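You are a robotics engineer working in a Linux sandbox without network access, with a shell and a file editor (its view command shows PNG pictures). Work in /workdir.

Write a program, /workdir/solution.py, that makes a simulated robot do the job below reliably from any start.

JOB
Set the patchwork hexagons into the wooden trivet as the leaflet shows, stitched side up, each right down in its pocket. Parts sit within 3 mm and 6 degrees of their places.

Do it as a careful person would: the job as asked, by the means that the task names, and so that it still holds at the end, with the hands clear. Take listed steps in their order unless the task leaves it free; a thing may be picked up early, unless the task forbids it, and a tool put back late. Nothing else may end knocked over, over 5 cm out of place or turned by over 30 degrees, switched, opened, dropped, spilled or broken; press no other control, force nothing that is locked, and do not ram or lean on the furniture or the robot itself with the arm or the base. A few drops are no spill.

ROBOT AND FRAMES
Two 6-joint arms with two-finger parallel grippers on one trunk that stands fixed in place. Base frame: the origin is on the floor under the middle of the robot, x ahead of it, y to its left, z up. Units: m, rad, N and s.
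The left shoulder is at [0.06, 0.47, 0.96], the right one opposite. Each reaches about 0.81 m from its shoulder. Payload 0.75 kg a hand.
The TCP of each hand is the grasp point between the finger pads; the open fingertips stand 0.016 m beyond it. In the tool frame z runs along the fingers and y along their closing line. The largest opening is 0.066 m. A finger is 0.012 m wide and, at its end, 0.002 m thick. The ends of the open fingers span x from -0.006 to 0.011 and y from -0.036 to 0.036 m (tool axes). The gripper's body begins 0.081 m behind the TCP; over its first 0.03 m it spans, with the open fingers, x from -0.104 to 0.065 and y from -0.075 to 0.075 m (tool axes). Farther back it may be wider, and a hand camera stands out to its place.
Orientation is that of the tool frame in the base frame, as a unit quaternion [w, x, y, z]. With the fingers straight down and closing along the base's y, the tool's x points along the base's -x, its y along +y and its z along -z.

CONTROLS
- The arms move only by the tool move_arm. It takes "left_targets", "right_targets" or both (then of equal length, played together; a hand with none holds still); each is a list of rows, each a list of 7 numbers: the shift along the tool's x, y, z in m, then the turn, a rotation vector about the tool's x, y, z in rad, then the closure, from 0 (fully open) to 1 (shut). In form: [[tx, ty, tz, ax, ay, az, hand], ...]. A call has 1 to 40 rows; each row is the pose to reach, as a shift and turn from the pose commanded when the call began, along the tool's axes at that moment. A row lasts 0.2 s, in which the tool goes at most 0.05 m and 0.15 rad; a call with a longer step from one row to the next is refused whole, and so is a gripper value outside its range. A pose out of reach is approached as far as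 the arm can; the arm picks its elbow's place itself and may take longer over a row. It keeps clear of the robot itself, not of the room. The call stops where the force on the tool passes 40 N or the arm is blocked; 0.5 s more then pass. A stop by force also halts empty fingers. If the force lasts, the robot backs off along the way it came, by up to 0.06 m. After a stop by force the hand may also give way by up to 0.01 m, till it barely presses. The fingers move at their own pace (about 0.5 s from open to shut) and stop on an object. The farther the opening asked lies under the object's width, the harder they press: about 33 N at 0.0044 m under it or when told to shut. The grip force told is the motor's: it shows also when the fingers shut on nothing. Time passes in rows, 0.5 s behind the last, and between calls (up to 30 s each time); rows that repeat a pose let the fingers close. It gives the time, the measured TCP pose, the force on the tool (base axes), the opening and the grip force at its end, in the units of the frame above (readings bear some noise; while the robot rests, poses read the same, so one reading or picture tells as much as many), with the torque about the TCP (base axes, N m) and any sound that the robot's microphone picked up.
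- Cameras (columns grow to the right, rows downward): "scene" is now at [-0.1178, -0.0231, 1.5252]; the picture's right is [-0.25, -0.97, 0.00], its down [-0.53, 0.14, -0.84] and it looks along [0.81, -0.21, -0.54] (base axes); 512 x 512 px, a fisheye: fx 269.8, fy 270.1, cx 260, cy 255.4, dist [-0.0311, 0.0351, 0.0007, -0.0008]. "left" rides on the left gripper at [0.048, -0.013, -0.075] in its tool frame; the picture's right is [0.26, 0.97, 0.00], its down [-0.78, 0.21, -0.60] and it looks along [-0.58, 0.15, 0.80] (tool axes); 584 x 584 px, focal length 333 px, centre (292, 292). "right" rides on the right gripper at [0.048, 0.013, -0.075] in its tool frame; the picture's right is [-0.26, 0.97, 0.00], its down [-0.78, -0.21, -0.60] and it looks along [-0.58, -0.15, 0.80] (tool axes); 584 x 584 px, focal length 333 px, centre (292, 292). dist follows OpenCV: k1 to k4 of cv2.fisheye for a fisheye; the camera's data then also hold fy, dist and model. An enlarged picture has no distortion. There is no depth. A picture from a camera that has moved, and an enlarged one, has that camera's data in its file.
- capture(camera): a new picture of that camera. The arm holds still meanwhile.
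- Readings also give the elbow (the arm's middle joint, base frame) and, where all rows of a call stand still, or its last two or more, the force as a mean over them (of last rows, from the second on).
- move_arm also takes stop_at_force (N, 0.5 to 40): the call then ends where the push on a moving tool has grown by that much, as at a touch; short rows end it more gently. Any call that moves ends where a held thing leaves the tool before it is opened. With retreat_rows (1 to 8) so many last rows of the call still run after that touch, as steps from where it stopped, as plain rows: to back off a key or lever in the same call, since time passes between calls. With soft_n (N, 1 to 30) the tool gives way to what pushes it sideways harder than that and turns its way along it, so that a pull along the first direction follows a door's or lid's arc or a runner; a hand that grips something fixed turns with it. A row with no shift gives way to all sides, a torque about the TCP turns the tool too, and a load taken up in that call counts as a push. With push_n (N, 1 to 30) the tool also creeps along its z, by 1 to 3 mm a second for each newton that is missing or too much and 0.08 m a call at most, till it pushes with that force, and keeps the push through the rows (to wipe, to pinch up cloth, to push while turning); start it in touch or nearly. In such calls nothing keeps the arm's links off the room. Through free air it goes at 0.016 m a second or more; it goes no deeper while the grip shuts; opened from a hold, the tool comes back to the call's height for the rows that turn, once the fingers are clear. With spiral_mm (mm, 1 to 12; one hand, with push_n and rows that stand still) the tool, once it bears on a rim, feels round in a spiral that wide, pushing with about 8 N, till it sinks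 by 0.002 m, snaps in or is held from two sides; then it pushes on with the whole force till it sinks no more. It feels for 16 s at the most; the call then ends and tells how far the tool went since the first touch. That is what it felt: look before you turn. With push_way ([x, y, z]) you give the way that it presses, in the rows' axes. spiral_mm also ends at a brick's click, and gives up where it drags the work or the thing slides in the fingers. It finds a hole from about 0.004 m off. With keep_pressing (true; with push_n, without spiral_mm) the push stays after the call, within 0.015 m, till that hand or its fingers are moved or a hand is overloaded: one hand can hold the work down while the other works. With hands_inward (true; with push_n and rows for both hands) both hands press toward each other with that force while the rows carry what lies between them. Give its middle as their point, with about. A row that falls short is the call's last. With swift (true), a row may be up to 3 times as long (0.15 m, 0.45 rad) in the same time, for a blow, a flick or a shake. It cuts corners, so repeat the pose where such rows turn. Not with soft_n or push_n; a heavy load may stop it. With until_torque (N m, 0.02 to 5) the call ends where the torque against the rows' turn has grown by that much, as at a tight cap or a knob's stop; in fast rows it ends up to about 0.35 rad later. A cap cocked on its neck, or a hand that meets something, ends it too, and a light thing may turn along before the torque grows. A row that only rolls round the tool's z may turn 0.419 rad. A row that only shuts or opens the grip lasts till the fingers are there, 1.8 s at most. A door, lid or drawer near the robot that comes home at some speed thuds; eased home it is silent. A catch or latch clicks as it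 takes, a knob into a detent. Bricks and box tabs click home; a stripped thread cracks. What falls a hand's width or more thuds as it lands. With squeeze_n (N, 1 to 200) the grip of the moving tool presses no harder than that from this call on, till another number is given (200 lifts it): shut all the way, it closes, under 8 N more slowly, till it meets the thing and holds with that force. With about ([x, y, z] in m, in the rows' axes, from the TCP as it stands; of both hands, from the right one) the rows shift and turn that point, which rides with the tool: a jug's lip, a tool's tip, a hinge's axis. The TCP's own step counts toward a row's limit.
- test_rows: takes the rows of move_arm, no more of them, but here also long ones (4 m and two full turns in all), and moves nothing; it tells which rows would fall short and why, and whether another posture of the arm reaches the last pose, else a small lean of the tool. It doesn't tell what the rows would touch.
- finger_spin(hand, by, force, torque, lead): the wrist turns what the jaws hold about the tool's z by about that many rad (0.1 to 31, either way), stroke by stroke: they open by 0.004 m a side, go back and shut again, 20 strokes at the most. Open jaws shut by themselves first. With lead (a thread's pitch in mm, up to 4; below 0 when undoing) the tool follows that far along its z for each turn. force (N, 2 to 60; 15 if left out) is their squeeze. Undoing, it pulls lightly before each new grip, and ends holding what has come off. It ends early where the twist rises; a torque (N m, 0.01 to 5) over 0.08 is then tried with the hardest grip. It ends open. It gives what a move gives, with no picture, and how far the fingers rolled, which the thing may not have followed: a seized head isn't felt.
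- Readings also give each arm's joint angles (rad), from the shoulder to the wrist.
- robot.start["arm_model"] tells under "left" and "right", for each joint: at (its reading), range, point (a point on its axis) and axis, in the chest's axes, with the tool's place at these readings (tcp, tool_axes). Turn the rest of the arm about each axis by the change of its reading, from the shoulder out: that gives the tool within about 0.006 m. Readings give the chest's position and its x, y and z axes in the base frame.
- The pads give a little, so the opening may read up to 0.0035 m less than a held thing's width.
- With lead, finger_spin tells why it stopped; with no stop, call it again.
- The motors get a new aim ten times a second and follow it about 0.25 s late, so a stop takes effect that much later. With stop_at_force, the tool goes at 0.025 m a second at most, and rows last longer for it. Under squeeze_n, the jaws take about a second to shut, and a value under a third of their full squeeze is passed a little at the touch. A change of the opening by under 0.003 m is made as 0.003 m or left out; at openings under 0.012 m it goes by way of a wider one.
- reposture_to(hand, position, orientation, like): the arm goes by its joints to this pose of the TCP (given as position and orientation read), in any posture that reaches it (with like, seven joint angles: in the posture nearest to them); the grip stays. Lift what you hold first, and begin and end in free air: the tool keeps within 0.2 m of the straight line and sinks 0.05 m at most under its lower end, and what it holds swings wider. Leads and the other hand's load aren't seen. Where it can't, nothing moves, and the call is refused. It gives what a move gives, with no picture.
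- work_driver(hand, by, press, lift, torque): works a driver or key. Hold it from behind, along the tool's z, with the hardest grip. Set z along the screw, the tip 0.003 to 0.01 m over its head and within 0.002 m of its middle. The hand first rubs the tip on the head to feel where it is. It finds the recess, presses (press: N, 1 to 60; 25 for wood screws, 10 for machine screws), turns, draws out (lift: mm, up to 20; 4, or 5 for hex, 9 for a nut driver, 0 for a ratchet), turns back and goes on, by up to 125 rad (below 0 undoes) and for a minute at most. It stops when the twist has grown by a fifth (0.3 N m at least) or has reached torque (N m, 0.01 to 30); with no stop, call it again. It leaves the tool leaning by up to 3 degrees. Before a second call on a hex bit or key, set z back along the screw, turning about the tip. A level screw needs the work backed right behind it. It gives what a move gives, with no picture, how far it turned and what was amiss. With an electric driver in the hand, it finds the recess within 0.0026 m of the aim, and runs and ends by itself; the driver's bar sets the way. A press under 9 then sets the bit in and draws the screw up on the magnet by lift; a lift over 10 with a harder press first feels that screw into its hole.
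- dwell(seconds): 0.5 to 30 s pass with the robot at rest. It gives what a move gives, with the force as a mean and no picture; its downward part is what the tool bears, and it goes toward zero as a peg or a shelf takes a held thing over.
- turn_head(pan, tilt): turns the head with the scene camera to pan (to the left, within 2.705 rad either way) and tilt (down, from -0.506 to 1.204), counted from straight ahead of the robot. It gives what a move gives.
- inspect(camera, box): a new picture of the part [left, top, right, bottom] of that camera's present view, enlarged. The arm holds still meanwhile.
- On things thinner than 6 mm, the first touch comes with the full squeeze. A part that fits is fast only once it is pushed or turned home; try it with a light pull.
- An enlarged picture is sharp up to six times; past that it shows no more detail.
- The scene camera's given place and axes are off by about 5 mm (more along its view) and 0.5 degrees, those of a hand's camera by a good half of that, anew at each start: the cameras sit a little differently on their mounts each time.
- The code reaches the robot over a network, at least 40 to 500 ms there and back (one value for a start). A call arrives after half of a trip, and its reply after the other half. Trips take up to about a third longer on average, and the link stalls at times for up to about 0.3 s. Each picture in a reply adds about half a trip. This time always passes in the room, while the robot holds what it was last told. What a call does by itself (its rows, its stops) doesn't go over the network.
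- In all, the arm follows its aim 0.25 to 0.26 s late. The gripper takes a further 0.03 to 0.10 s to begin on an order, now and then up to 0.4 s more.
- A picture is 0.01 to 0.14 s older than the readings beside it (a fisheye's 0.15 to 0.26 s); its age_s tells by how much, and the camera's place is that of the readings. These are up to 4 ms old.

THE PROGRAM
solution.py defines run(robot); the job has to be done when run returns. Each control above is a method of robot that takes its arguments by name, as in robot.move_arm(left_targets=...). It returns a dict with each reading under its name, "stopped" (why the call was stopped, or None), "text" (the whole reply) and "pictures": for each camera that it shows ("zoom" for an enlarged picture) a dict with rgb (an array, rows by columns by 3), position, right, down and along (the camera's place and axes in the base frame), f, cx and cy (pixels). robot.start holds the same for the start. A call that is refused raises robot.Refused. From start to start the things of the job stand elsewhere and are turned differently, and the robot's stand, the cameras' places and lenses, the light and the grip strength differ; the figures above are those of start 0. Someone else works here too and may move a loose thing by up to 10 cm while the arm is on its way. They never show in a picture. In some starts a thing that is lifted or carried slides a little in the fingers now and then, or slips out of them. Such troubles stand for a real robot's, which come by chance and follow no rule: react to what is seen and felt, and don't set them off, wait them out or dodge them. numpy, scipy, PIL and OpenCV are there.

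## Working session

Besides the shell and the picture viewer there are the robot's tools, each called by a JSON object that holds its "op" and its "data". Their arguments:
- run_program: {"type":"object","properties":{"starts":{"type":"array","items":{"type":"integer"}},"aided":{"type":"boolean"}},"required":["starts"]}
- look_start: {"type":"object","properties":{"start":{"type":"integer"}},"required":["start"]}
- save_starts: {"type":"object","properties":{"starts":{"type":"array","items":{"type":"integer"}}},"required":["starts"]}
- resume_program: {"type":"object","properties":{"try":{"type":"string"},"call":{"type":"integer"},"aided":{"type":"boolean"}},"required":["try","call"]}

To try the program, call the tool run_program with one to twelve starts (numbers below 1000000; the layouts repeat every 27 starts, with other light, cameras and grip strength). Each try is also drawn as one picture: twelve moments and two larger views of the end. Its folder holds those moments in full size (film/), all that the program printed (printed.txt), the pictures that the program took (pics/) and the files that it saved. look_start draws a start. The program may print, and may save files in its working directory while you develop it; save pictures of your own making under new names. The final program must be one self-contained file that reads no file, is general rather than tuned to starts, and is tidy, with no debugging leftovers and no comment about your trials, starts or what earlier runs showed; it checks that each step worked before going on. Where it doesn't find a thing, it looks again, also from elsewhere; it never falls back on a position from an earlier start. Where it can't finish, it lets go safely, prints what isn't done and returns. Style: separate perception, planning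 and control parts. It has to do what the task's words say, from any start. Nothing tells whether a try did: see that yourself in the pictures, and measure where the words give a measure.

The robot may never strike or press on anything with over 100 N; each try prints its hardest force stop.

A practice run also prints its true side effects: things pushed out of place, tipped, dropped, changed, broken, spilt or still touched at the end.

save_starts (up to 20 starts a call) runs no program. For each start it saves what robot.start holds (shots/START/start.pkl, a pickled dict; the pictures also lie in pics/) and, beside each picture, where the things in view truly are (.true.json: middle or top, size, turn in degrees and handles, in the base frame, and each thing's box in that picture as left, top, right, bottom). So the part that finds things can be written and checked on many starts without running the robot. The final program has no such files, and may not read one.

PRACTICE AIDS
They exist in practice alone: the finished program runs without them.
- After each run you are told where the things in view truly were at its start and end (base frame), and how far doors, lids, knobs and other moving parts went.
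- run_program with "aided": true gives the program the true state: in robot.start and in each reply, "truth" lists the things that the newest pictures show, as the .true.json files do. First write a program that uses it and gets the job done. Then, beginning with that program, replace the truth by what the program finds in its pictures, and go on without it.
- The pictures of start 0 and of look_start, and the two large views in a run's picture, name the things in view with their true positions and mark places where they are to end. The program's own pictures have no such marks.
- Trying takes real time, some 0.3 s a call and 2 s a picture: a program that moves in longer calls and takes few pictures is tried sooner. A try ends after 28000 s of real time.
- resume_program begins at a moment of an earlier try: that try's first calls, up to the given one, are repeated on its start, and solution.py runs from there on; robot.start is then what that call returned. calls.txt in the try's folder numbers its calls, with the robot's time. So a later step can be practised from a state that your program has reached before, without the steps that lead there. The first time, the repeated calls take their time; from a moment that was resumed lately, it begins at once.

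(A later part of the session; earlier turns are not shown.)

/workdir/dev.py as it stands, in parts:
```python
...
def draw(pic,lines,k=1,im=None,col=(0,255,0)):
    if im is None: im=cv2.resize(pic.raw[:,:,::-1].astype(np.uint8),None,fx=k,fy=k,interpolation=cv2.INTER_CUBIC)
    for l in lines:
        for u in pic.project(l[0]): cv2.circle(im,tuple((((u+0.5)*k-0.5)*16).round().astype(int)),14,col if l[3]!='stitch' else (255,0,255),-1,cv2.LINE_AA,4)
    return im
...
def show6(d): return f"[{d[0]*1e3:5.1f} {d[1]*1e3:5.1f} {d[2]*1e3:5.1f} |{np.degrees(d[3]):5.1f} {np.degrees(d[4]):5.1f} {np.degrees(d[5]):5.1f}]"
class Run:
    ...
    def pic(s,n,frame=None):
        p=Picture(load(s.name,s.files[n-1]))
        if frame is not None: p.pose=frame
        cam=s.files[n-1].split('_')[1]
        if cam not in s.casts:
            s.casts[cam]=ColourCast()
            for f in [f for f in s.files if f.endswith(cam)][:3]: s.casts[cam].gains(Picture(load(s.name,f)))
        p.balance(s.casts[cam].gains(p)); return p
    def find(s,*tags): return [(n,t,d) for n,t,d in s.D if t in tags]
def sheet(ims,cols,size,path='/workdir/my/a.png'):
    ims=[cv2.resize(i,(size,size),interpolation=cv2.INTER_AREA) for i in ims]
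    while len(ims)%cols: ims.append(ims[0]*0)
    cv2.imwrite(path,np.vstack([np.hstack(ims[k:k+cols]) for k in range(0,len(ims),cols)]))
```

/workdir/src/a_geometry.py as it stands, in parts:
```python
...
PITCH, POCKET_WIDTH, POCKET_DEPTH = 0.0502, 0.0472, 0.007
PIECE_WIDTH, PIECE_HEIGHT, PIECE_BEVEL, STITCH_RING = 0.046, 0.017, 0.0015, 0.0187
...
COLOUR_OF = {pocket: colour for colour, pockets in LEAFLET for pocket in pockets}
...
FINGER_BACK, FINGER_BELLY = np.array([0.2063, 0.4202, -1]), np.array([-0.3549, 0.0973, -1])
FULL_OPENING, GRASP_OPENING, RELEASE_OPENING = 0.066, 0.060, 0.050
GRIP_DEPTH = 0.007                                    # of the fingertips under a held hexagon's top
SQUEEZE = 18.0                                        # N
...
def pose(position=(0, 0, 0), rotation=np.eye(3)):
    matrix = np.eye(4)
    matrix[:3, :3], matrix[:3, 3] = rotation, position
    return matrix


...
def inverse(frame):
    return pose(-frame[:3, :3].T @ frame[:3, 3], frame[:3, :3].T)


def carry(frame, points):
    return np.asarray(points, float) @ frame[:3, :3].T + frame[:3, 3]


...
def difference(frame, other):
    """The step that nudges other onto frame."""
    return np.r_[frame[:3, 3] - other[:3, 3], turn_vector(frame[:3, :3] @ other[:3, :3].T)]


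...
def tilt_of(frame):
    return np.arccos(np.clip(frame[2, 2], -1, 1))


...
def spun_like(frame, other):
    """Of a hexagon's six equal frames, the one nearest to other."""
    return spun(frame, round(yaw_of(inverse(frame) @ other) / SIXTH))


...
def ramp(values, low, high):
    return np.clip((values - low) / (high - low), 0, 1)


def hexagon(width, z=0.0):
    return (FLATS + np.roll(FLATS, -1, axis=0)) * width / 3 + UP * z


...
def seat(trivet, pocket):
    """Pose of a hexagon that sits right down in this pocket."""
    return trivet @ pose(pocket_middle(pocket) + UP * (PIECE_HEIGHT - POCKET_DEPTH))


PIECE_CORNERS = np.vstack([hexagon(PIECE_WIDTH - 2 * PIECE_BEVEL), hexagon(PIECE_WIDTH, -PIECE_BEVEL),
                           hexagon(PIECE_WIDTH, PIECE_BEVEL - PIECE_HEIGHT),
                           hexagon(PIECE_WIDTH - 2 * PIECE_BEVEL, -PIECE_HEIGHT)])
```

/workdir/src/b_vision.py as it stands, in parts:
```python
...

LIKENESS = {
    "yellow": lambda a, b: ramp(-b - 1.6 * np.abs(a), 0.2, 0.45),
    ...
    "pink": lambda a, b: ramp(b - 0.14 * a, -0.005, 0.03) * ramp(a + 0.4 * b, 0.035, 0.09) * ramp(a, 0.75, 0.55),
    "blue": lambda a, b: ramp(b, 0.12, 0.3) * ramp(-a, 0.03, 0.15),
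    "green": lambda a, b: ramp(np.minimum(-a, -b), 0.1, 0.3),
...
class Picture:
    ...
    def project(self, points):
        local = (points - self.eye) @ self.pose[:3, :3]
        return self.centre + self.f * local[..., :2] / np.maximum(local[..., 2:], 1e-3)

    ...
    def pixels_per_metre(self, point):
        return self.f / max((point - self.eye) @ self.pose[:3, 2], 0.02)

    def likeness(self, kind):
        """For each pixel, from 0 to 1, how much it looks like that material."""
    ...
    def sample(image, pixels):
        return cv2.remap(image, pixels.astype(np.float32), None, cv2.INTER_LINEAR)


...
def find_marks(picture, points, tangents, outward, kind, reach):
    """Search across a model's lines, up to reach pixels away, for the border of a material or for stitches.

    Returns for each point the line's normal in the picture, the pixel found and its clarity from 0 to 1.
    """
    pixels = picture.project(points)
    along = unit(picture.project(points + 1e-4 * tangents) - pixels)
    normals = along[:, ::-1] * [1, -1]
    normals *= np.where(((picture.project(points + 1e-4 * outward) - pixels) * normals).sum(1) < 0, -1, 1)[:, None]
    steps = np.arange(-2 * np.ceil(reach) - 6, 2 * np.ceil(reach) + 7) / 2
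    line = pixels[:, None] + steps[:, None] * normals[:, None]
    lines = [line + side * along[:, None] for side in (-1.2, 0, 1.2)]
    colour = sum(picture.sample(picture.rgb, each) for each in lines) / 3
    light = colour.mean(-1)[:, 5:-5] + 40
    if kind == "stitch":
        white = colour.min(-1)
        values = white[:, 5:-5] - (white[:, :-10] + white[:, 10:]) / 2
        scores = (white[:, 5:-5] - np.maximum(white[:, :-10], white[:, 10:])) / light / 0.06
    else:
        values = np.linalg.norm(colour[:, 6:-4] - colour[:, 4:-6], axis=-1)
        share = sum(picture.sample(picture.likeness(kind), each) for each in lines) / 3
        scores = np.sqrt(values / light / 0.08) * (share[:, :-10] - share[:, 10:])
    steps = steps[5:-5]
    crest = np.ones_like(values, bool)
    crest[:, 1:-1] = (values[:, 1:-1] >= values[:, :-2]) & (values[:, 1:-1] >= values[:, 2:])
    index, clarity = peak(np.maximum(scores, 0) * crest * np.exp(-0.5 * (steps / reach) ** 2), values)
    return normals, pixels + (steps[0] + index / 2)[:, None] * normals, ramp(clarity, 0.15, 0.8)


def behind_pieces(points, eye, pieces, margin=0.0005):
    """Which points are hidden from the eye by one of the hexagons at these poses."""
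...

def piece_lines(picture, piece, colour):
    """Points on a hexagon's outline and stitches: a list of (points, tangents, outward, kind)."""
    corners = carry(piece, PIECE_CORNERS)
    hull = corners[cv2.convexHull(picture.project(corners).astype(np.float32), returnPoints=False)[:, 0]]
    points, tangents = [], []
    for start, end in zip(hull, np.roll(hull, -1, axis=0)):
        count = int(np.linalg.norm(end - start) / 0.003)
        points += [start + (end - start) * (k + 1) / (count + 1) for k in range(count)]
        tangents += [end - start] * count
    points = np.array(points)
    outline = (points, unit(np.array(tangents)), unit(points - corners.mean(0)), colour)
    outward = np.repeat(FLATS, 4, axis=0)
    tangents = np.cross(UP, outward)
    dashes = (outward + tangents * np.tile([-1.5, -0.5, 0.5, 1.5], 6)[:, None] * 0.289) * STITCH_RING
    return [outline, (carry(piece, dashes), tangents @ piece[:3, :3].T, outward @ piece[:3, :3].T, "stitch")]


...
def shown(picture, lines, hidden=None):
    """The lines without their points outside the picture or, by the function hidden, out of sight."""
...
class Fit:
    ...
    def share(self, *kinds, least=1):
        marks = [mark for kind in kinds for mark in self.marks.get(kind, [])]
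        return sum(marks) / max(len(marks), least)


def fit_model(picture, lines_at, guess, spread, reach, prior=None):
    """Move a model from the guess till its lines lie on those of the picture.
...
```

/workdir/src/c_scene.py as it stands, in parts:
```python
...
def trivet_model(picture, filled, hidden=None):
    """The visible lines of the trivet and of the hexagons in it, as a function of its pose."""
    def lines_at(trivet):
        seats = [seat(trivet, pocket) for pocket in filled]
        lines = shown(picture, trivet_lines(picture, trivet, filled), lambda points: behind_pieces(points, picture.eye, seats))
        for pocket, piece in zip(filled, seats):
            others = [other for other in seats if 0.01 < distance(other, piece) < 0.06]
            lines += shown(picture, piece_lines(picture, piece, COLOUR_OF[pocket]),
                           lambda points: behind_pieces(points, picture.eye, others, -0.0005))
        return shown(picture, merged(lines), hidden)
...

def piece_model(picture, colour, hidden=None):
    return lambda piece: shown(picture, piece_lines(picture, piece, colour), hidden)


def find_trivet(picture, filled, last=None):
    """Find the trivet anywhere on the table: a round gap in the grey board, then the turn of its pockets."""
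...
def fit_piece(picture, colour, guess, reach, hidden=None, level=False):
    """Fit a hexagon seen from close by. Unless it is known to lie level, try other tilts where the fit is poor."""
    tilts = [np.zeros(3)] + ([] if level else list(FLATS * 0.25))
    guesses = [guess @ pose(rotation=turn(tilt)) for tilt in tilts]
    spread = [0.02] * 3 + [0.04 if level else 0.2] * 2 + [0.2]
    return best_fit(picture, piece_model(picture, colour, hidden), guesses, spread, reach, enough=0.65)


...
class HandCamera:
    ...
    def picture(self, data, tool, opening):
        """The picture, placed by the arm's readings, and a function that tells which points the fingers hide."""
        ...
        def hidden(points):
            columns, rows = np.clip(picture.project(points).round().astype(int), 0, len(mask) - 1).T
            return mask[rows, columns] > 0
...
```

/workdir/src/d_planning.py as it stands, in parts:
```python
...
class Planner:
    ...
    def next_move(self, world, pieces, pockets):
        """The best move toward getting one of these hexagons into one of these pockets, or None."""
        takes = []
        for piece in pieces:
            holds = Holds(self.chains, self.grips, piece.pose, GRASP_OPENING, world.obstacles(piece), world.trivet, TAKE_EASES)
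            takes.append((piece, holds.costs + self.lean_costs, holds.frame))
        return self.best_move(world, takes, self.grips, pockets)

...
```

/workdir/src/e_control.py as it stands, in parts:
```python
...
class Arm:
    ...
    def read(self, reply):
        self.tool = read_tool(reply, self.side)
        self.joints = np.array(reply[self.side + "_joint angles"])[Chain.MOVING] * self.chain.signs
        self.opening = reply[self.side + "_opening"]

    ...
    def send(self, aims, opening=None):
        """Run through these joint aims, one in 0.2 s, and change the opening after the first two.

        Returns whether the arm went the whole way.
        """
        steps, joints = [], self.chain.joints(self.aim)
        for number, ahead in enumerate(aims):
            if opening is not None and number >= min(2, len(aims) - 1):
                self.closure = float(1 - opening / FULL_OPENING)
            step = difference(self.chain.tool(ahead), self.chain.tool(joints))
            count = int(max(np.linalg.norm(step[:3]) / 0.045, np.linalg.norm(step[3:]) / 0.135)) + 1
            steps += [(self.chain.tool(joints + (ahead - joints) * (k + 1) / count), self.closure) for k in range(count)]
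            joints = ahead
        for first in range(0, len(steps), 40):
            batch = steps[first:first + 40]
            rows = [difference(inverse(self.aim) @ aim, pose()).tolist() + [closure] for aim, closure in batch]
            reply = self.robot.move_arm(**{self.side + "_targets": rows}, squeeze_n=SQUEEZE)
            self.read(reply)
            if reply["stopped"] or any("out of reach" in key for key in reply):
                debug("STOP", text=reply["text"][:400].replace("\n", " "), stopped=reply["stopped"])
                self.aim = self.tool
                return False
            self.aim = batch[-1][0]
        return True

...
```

```bash
cd /workdir && export OMP_NUM_THREADS=1; cp -r src src_v1; python - <<'E'
import re
def sub(f,a,b):
    s=open(f).read(); assert s.count(a)==1,(f,a,s.count(a)); open(f,'w').write(s.replace(a,b))
A,B,C,D,Ee='src/a_geometry.py','src/b_vision.py','src/c_scene.py','src/d_planning.py','src/e_control.py'
sub(A,'''FULL_OPENING, GRASP_OPENING, RELEASE_OPENING = 0.066, 0.060, 0.050
GRIP_DEPTH = 0.007  ''','''FULL_OPENING, RELEASE_OPENING, PRESS_OPENING = 0.066, 0.049, 0.02
GRIP_DEPTH = 0.0065 ''')
sub(A,'''                           hexagon(PIECE_WIDTH - 2 * PIECE_BEVEL, -PIECE_HEIGHT)])
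''','''                           hexagon(PIECE_WIDTH - 2 * PIECE_BEVEL, -PIECE_HEIGHT)])
SEATED_CORNERS = np.vstack([PIECE_CORNERS[:12], hexagon(PIECE_WIDTH, POCKET_DEPTH - PIECE_HEIGHT - 0.0005)])
''')
sub(B,'def piece_lines(picture, piece, colour):','def piece_lines(picture, piece, colour, corners=PIECE_CORNERS):')
sub(B,'    corners = carry(piece, PIECE_CORNERS)','    corners = carry(piece, corners)')
sub(C,'piece_lines(picture, piece, COLOUR_OF[pocket]),','piece_lines(picture, piece, COLOUR_OF[pocket], SEATED_CORNERS),')
sub(C,'''def piece_model(picture, colour, hidden=None):
    return lambda piece: shown(picture, piece_lines(picture, piece, colour), hidden)
''','''def piece_model(picture, colour, hidden=None, corners=PIECE_CORNERS):
    return lambda piece: shown(picture, piece_lines(picture, piece, colour, corners), hidden)


def fit_seated(picture, trivet, pocket, filled, hidden=None):
    """Fit a pocket's hexagon as if it were right down in it. If it isn't, the fit comes out shifted or poor."""
    others = [seat(trivet, other) for other in filled if other != pocket]

    def covered(points):
        return behind_pieces(points, picture.eye, others, -0.0005) | (hidden is not None and hidden(points))
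    return fit_model(picture, piece_model(picture, COLOUR_OF[pocket], covered, SEATED_CORNERS), seat(trivet, pocket),
                     [0.01, 0.01, 1e-4, 1e-3, 1e-3, 0.15], 0.004)
''')
s=open(D).read().replace('GRASP_OPENING','FULL_OPENING'); open(D,'w').write(s)
E
cat > ck.py <<'E'
from dev import *
def miss_of(piece, goal): return difference(inverse(spun_like(goal, piece)) @ piece, pose())
for name in ['010_start0','010_start15']:
    R=Run(name); n=R.find('check')[0][0]; pic=R.pic(n); filled=list(COLOUR_OF)
    t=time.time(); fit=find_trivet(pic,filled); print(name,fit.score,fit.pose[:3,3],pic.pixels_per_metre(fit.pose[:3,3]))
    ims=[draw(pic,trivet_model(pic,filled)(fit.pose),3)]
    for p in filled:
        f=fit_seated(pic,fit.pose,p,filled); print(p,COLOUR_OF[p],show6(miss_of(f.pose,seat(fit.pose,p))),round(f.score,2),round(f.share(COLOUR_OF[p]),2),round(f.share('stitch'),2))
    print(time.time()-t)
cv2.imwrite('my/a.png',ims[0][200:1300,150:1400])
E
python ck.py
```

```text
010_start0 0.576496623907199 [0.5591 0.0507 0.7648] 1485.221926968677
(0.5, 0) yellow [ -0.4   0.1  -0.0 | -0.0   0.0   0.1] 0.63 0.79 0.37
(-0.5, 0) yellow [ -0.6  -0.1  -0.0 | -0.0   0.0  -0.3] 0.43 0.47 0.36
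(0, 1) red [  0.0  -0.2  -0.0 | -0.0   0.0   1.1] 0.68 0.72 0.62
(0, -1) red [ -0.4   0.5  -0.0 |  0.0   0.0  -0.0] 0.69 0.72 0.64
(1.5, 0) pink [ -0.6   0.3  -0.0 | -0.0  -0.0  -0.2] 0.49 0.82 0.03
(-1.5, 0) pink [ -0.2  -0.3  -0.0 | -0.0  -0.0   0.2] 0.21 0.29 0.04
(1, 1) blue [  0.1   0.1  -0.0 | -0.0   0.0   0.4] 0.77 0.74 0.81
(1, -1) blue [ -0.2   0.3  -0.0 |  0.0   0.0   0.7] 0.74 0.72 0.76
(-1, 1) blue [ -0.1  -0.3  -0.0 | -0.0   0.0   0.1] 0.83 0.83 0.83
(-1, -1) blue [ -0.3  -0.1  -0.0 |  0.0   0.0   0.0] 0.71 0.65 0.85
(0.5, 2) green [  0.6  -0.6  -0.0 | -0.0   0.0   0.4] 0.6 0.59 0.61
(0.5, -2) green [ -0.1   0.2  -0.0 |  0.0   0.0  -0.0] 0.65 0.68 0.59
(-0.5, 2) green [  0.1  -0.4   0.0 | -0.0  -0.0   1.3] 0.7 0.72 0.65
(-0.5, -2) green [ -0.3   0.4   0.0 |  0.0  -0.0   0.0] 0.65 0.7 0.55
0.560469388961792
010_start15 0.42186528337894147 [ 0.5337 -0.0154  0.7648] 1472.8084056055388
(0.5, 0) yellow [ -0.9  -0.2  -0.0 | -0.0  -0.0   0.0] 0.61 0.7 0.46
(-0.5, 0) yellow [ -0.1  -0.0  -0.0 |  0.0   0.0  -0.2] 0.39 0.45 0.28
(0, 1) red [ -0.1  -0.7  -0.0 | -0.0   0.0  -0.2] 0.64 0.66 0.6
(0, -1) red [  0.1   0.4  -0.0 |  0.0   0.0   0.6] 0.59 0.58 0.62
(1.5, 0) pink [ -1.5  -0.6  -0.0 | -0.0  -0.0  -0.7] 0.37 0.65 0.02
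(-1.5, 0) pink [  0.9  -0.3   0.0 |  0.0  -0.0   0.1] 0.15 0.21 0.01
(1, 1) blue [ -1.0  -0.5  -0.0 | -0.0   0.0  -0.3] 0.69 0.73 0.62
(1, -1) blue [ -0.6  -0.1  -0.0 | -0.0   0.0  -0.5] 0.73 0.71 0.76
(-1, 1) blue [  0.2  -0.4  -0.0 | -0.0  -0.0  -0.4] 0.65 0.6 0.74
(-1, -1) blue [  0.3   0.3  -0.0 |  0.0  -0.0   0.3] 0.61 0.57 0.7
(0.5, 2) green [ -0.7  -1.0  -0.0 | -0.0   0.0   0.5] 0.57 0.61 0.51
(0.5, -2) green [ -0.5   0.5  -0.0 |  0.0   0.0  -0.1] 0.61 0.69 0.49
(-0.5, 2) green [ -0.6  -1.1  -0.0 | -0.0   0.0   0.3] 0.56 0.58 0.53
(-0.5, -2) green [  0.1   0.4  -0.0 |  0.0   0.0   0.1] 0.73 0.77 0.65
0.519585132598877
```

View /workdir/my/a.png

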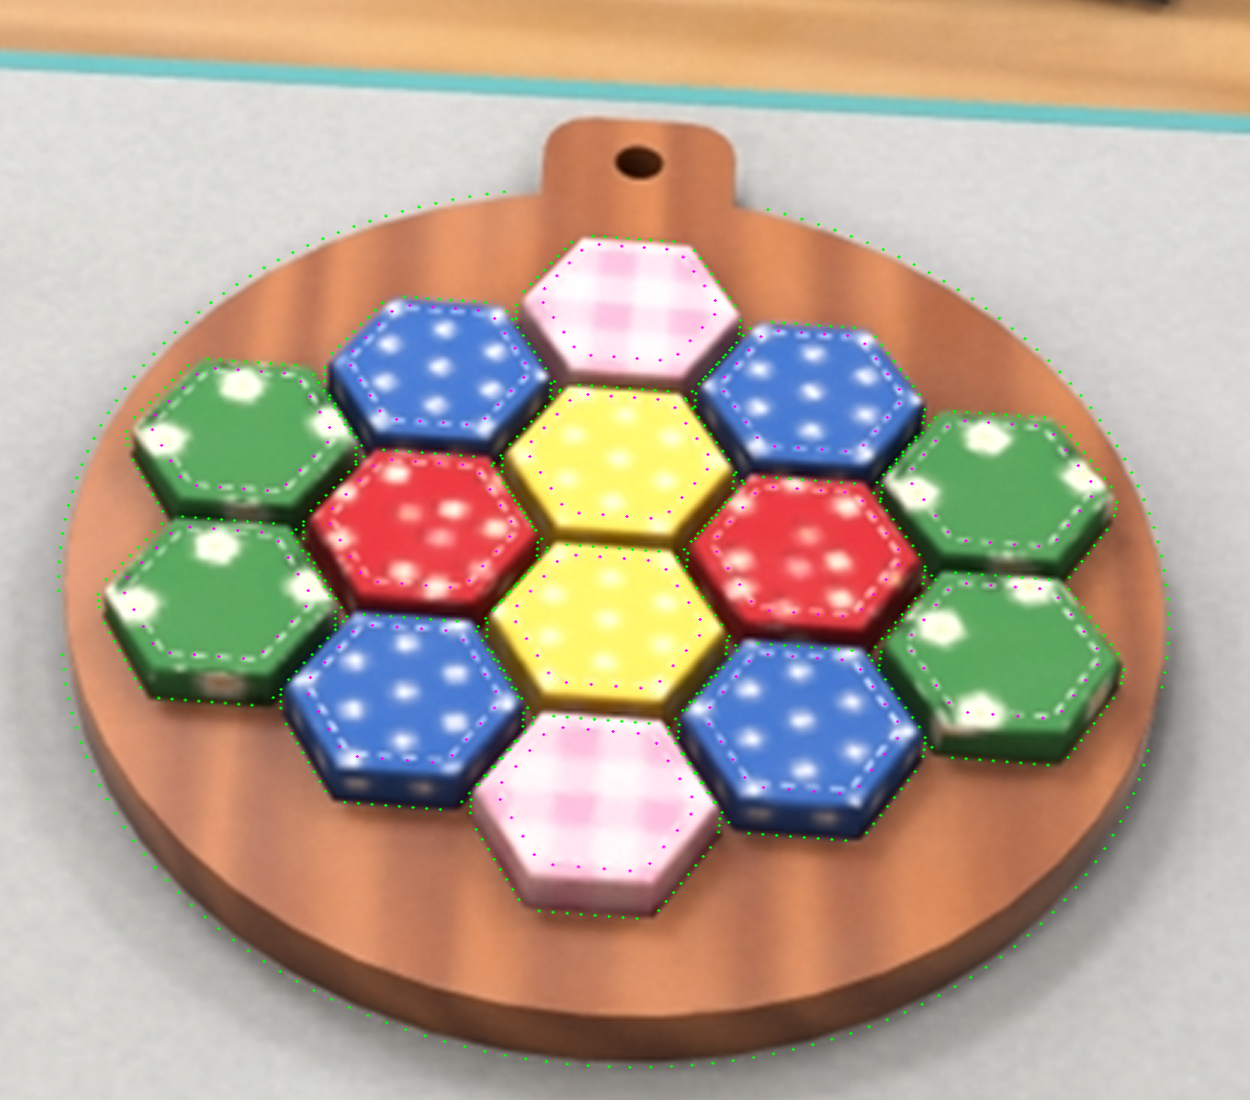

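```bash
cd /workdir && export OMP_NUM_THREADS=1; cat > pk.py <<'E'
from dev import *
ims=[]
for name in sys.argv[1:]:
    R=Run(name); seen=0
    for n,t,d in R.find('piece','held'):
        if d['_d'][2]!='pink': continue
        if t=='held' and prev=='held': continue
        prev=t; seen+=1
        if seen>8: break
        pic=R.pic(n,d['_d'][0]); u=pic.project(d['_d'][1][:3,3]); r=pic.pixels_per_metre(d['_d'][1][:3,3])*0.036
        im=cv2.getRectSubPix(pic.raw[:,:,::-1].astype(np.uint8),(int(2*r),int(2*r)),tuple(u)); im=cv2.resize(im,(220,220),interpolation=cv2.INTER_CUBIC)
        cv2.putText(im,f"{n} {d['sc']:.2f}",(3,14),0,0.5,(255,0,0),1); ims.append(im)
sheet(ims,8,220)
E
python pk.py 010_start2 010_start0 010_start15
```

```text
(no output)
```

View /workdir/my/a.png

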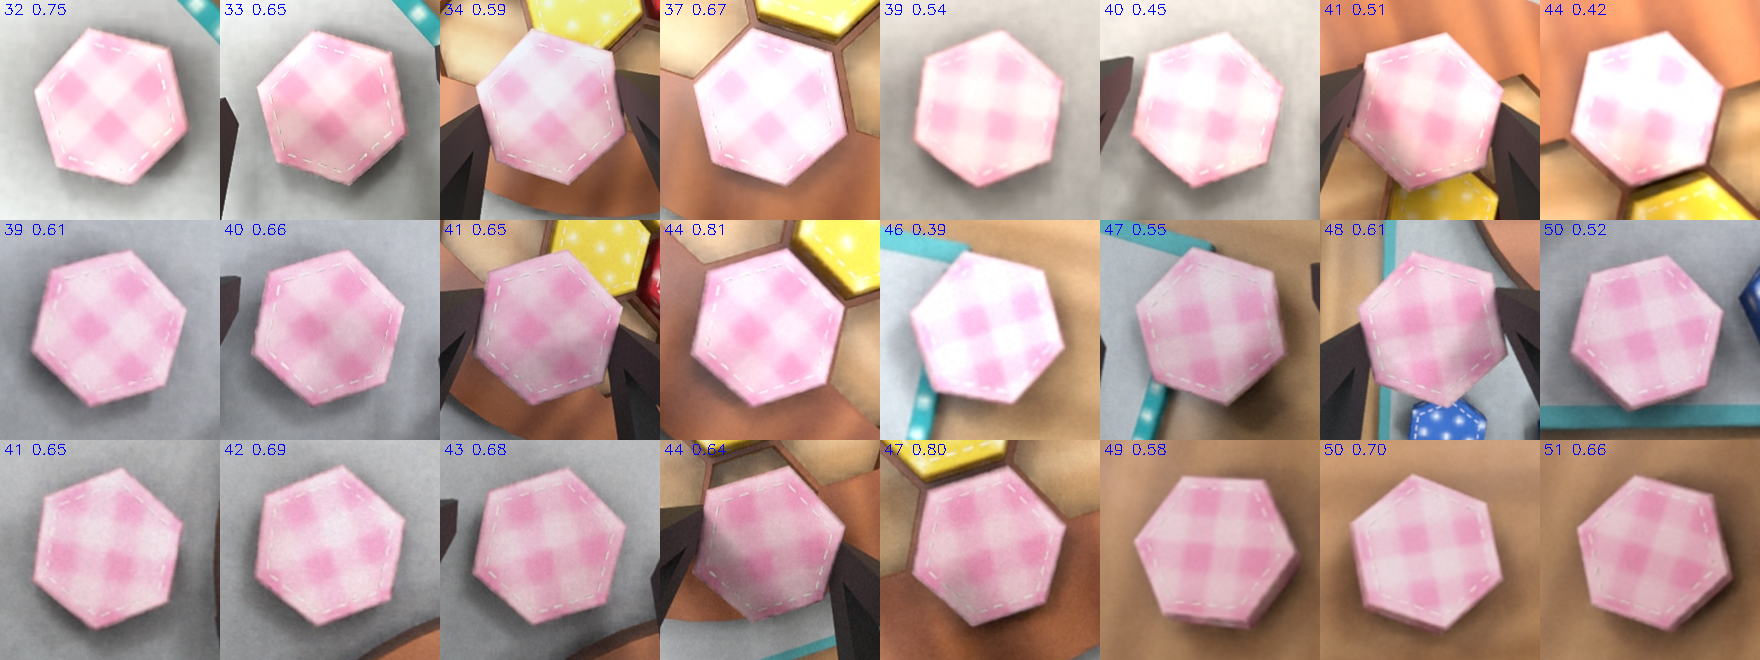

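```bash
cd /workdir && export OMP_NUM_THREADS=1; python - <<'E'
def sub(f,a,b):
    s=open(f).read(); assert s.count(a)==1,(f,a,s.count(a)); open(f,'w').write(s.replace(a,b))
B='src/b_vision.py'
sub(B,'''        share = sum(picture.sample(picture.likeness(kind), each) for each in lines) / 3
        scores = np.sqrt(values / light / 0.08) * (share[:, :-10] - share[:, 10:])
''','''        share = sum(picture.sample(picture.likeness(kind), each) for each in lines) / 3
        border = share[:, :-10] - share[:, 10:]
        if kind == "pink" and PALE:                   # its white checks end where the picture gets darker
            darker = ramp(colour[:, :-10].min(-1) - colour[:, 10:].min(-1), 10, 45) * (colour[:, :-10, 0] > colour[:, 10:, 0] + 6)
            white = picture.sample(picture.likeness("white"), line)[:, :-10]
            border = np.maximum(border, white * darker * (1 - share[:, 10:]))
        scores = np.sqrt(values / light / 0.08) * border
''')
sub(B,'''    "blue": lambda''','''    "white": lambda a, b: ramp(a, -0.04, -0.01) * ramp(b, -0.06, -0.02) * ramp(a + b, 0.4, 0.25),
    "blue": lambda''')
sub(B,'LIKENESS = {','PALE = True\nLIKENESS = {')
E
cat > pk2.py <<'E'
from dev import *
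import dev
res={0:[],1:[]}
for name in sys.argv[1:]:
    R=Run(name); seq=[]
    for n,t,d in R.find('piece','held','shut','PLAN'):
        if t=='PLAN': seq.append([])
        elif t!='shut' and d['_d'][2]=='pink': seq[-1].append((n,t,d['_d']))
    for s in seq:
        held=[x for x in s if x[1]=='held'][:8]
        if not held: continue
        out=[]
        for pale in (0,1):
            dev.PALE=pale; P=[];S=[]
            for n,t,d in held:
                pic=R.pic(n,d[0]); f=fit_piece(pic,'pink',d[1],0.003); P.append(inverse(d[0])@f.pose); S.append(f.share('pink'))
            D=np.array([difference(inverse(P[0])@p,pose()) for p in P])
            hv=[]
            for n,t,d in [x for x in s if x[1]=='piece'][:2]:
                pic=R.pic(n,d[0]); f=fit_piece(pic,'pink',d[1],0.004); hv.append(f)
            print(name[-3:],held[0][0],pale,len(P),'sd',show6(D.std(0)),'sh %.2f'%np.mean(S),'| hover',show6(difference(hv[-1].pose,hv[0].pose)),[round(f.share('pink'),2) for f in hv],'tilt',[round(np.degrees(tilt_of(f.pose)),1) for f in hv])
E
python pk2.py 010_start2 010_start0 010_start15 | sed 's/np.float..//g'
```

```text
rt2 34 0 3 sd [  0.0   0.0   0.0 |  0.2   0.2   0.0] sh 0.59 | hover [ -2.3   4.0   0.5 | -0.9   2.8   0.5] [(0.82), (0.59)] tilt [(4.8), (4.4)]
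rt2 34 1 3 sd [  0.0   0.0   0.1 |  0.0   0.3   0.1] sh 0.72 | hover [ -2.4   3.9   0.3 | -0.2   2.5   0.5] [(0.95), (0.8)] tilt [(4.6), (3.5)]
rt2 41 0 3 sd [  0.1   0.0   0.5 |  1.1   0.8   0.1] sh 0.53 | hover [ -0.9   2.3   0.3 |  2.5  -0.0   1.0] [(0.72), (0.52)] tilt [(3.0), (5.1)]
rt2 41 1 3 sd [  0.4   0.4   1.0 |  0.2   1.2   0.0] sh 0.69 | hover [ -0.9   2.3  -0.5 |  1.1   1.1   0.2] [(0.86), (0.76)] tilt [(1.7), (2.3)]
rt0 41 0 3 sd [  0.0   0.0   0.0 |  0.3   0.2   0.1] sh 0.66 | hover [  1.2   1.2   0.7 | -2.5   1.7   0.1] [(0.71), (0.68)] tilt [(3.2), (0.2)]
rt0 41 1 3 sd [  0.0   0.0   0.0 |  0.3   0.2   0.1] sh 0.72 | hover [  1.3   1.3   0.8 | -3.4   2.5   0.0] [(0.87), (0.76)] tilt [(3.7), (0.8)]
rt0 48 0 1 sd [  0.0   0.0   0.0 |  0.0   0.0   0.0] sh 0.52 | hover [ -0.7  -2.3  -1.3 |  0.4  -3.6  -1.2] [(0.49), (0.52)] tilt [(14.9), (16.0)]
rt0 48 1 1 sd [  0.0   0.0   0.0 |  0.0   0.0   0.0] sh 0.64 | hover [ -0.8  -2.4  -0.9 | -0.0  -3.5  -0.8] [(0.83), (0.7)] tilt [(14.3), (14.8)]
rt0 52 0 4 sd [  0.0   0.0   0.0 |  0.1   0.2   0.2] sh 0.42 | hover [  0.5  -0.4   1.1 | -1.3   1.5  -0.7] [(0.52), (0.59)] tilt [(1.4), (2.4)]
rt0 52 1 4 sd [  0.0   0.0   0.0 |  0.1   0.2   0.1] sh 0.65 | hover [  0.5  -0.5   1.0 |  0.1   0.6  -0.2] [(0.69), (0.7)] tilt [(1.7), (2.3)]
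t15 44 0 3 sd [  0.0   0.0   0.0 |  0.5   0.6   0.1] sh 0.48 | hover [ -1.8   0.1   1.3 | -4.3  -0.1  -0.5] [(0.82), (0.7)] tilt [(4.2), (2.5)]
t15 44 1 3 sd [  0.0   0.0   0.1 |  0.4   0.3   0.1] sh 0.72 | hover [ -1.8   0.1   1.3 | -4.0  -0.2  -0.4] [(0.88), (0.78)] tilt [(4.4), (2.6)]
t15 53 0 8 sd [  0.3   0.5   0.6 |  0.5   0.5   0.3] sh 0.51 | hover [  2.8  -4.0  -1.2 | -5.4  -2.2   0.9] [(0.8), (0.52)] tilt [(8.4), (5.8)]
t15 53 1 8 sd [  0.0   0.2   0.4 |  0.4   0.4   0.2] sh 0.58 | hover [  3.2  -4.5  -3.6 | -1.6 -10.2   0.1] [(0.79), (0.61)] tilt [(4.5), (7.5)]
t15 96 0 8 sd [  0.0   0.1   0.2 |  0.2   0.2   0.1] sh 0.44 | hover [  2.7  -2.3  -1.8 | -3.0  -4.9   1.5] [(0.76), (0.61)] tilt [(2.5), (3.9)]
t15 96 1 8 sd [  0.0   0.1   0.2 |  0.2   0.1   0.0] sh 0.50 | hover [  2.4  -2.0   1.1 |  1.3  -0.6   0.2] [(0.8), (0.6)] tilt [(4.5), (5.0)]
t15 108 0 5 sd [  0.0   0.0   0.1 |  0.4   0.1   0.0] sh 0.66 | hover [  4.0  -3.7   3.0 |  1.9  -0.5  -0.1] [(0.9), (0.56)] tilt [(3.4), (4.4)]
t15 108 1 5 sd [  0.0   0.0   0.1 |  0.3   0.1   0.1] sh 0.73 | hover [  3.7  -3.0   1.3 |  5.4  -6.0  -1.2] [(0.94), (0.6)] tilt [(3.0), (8.2)]
```

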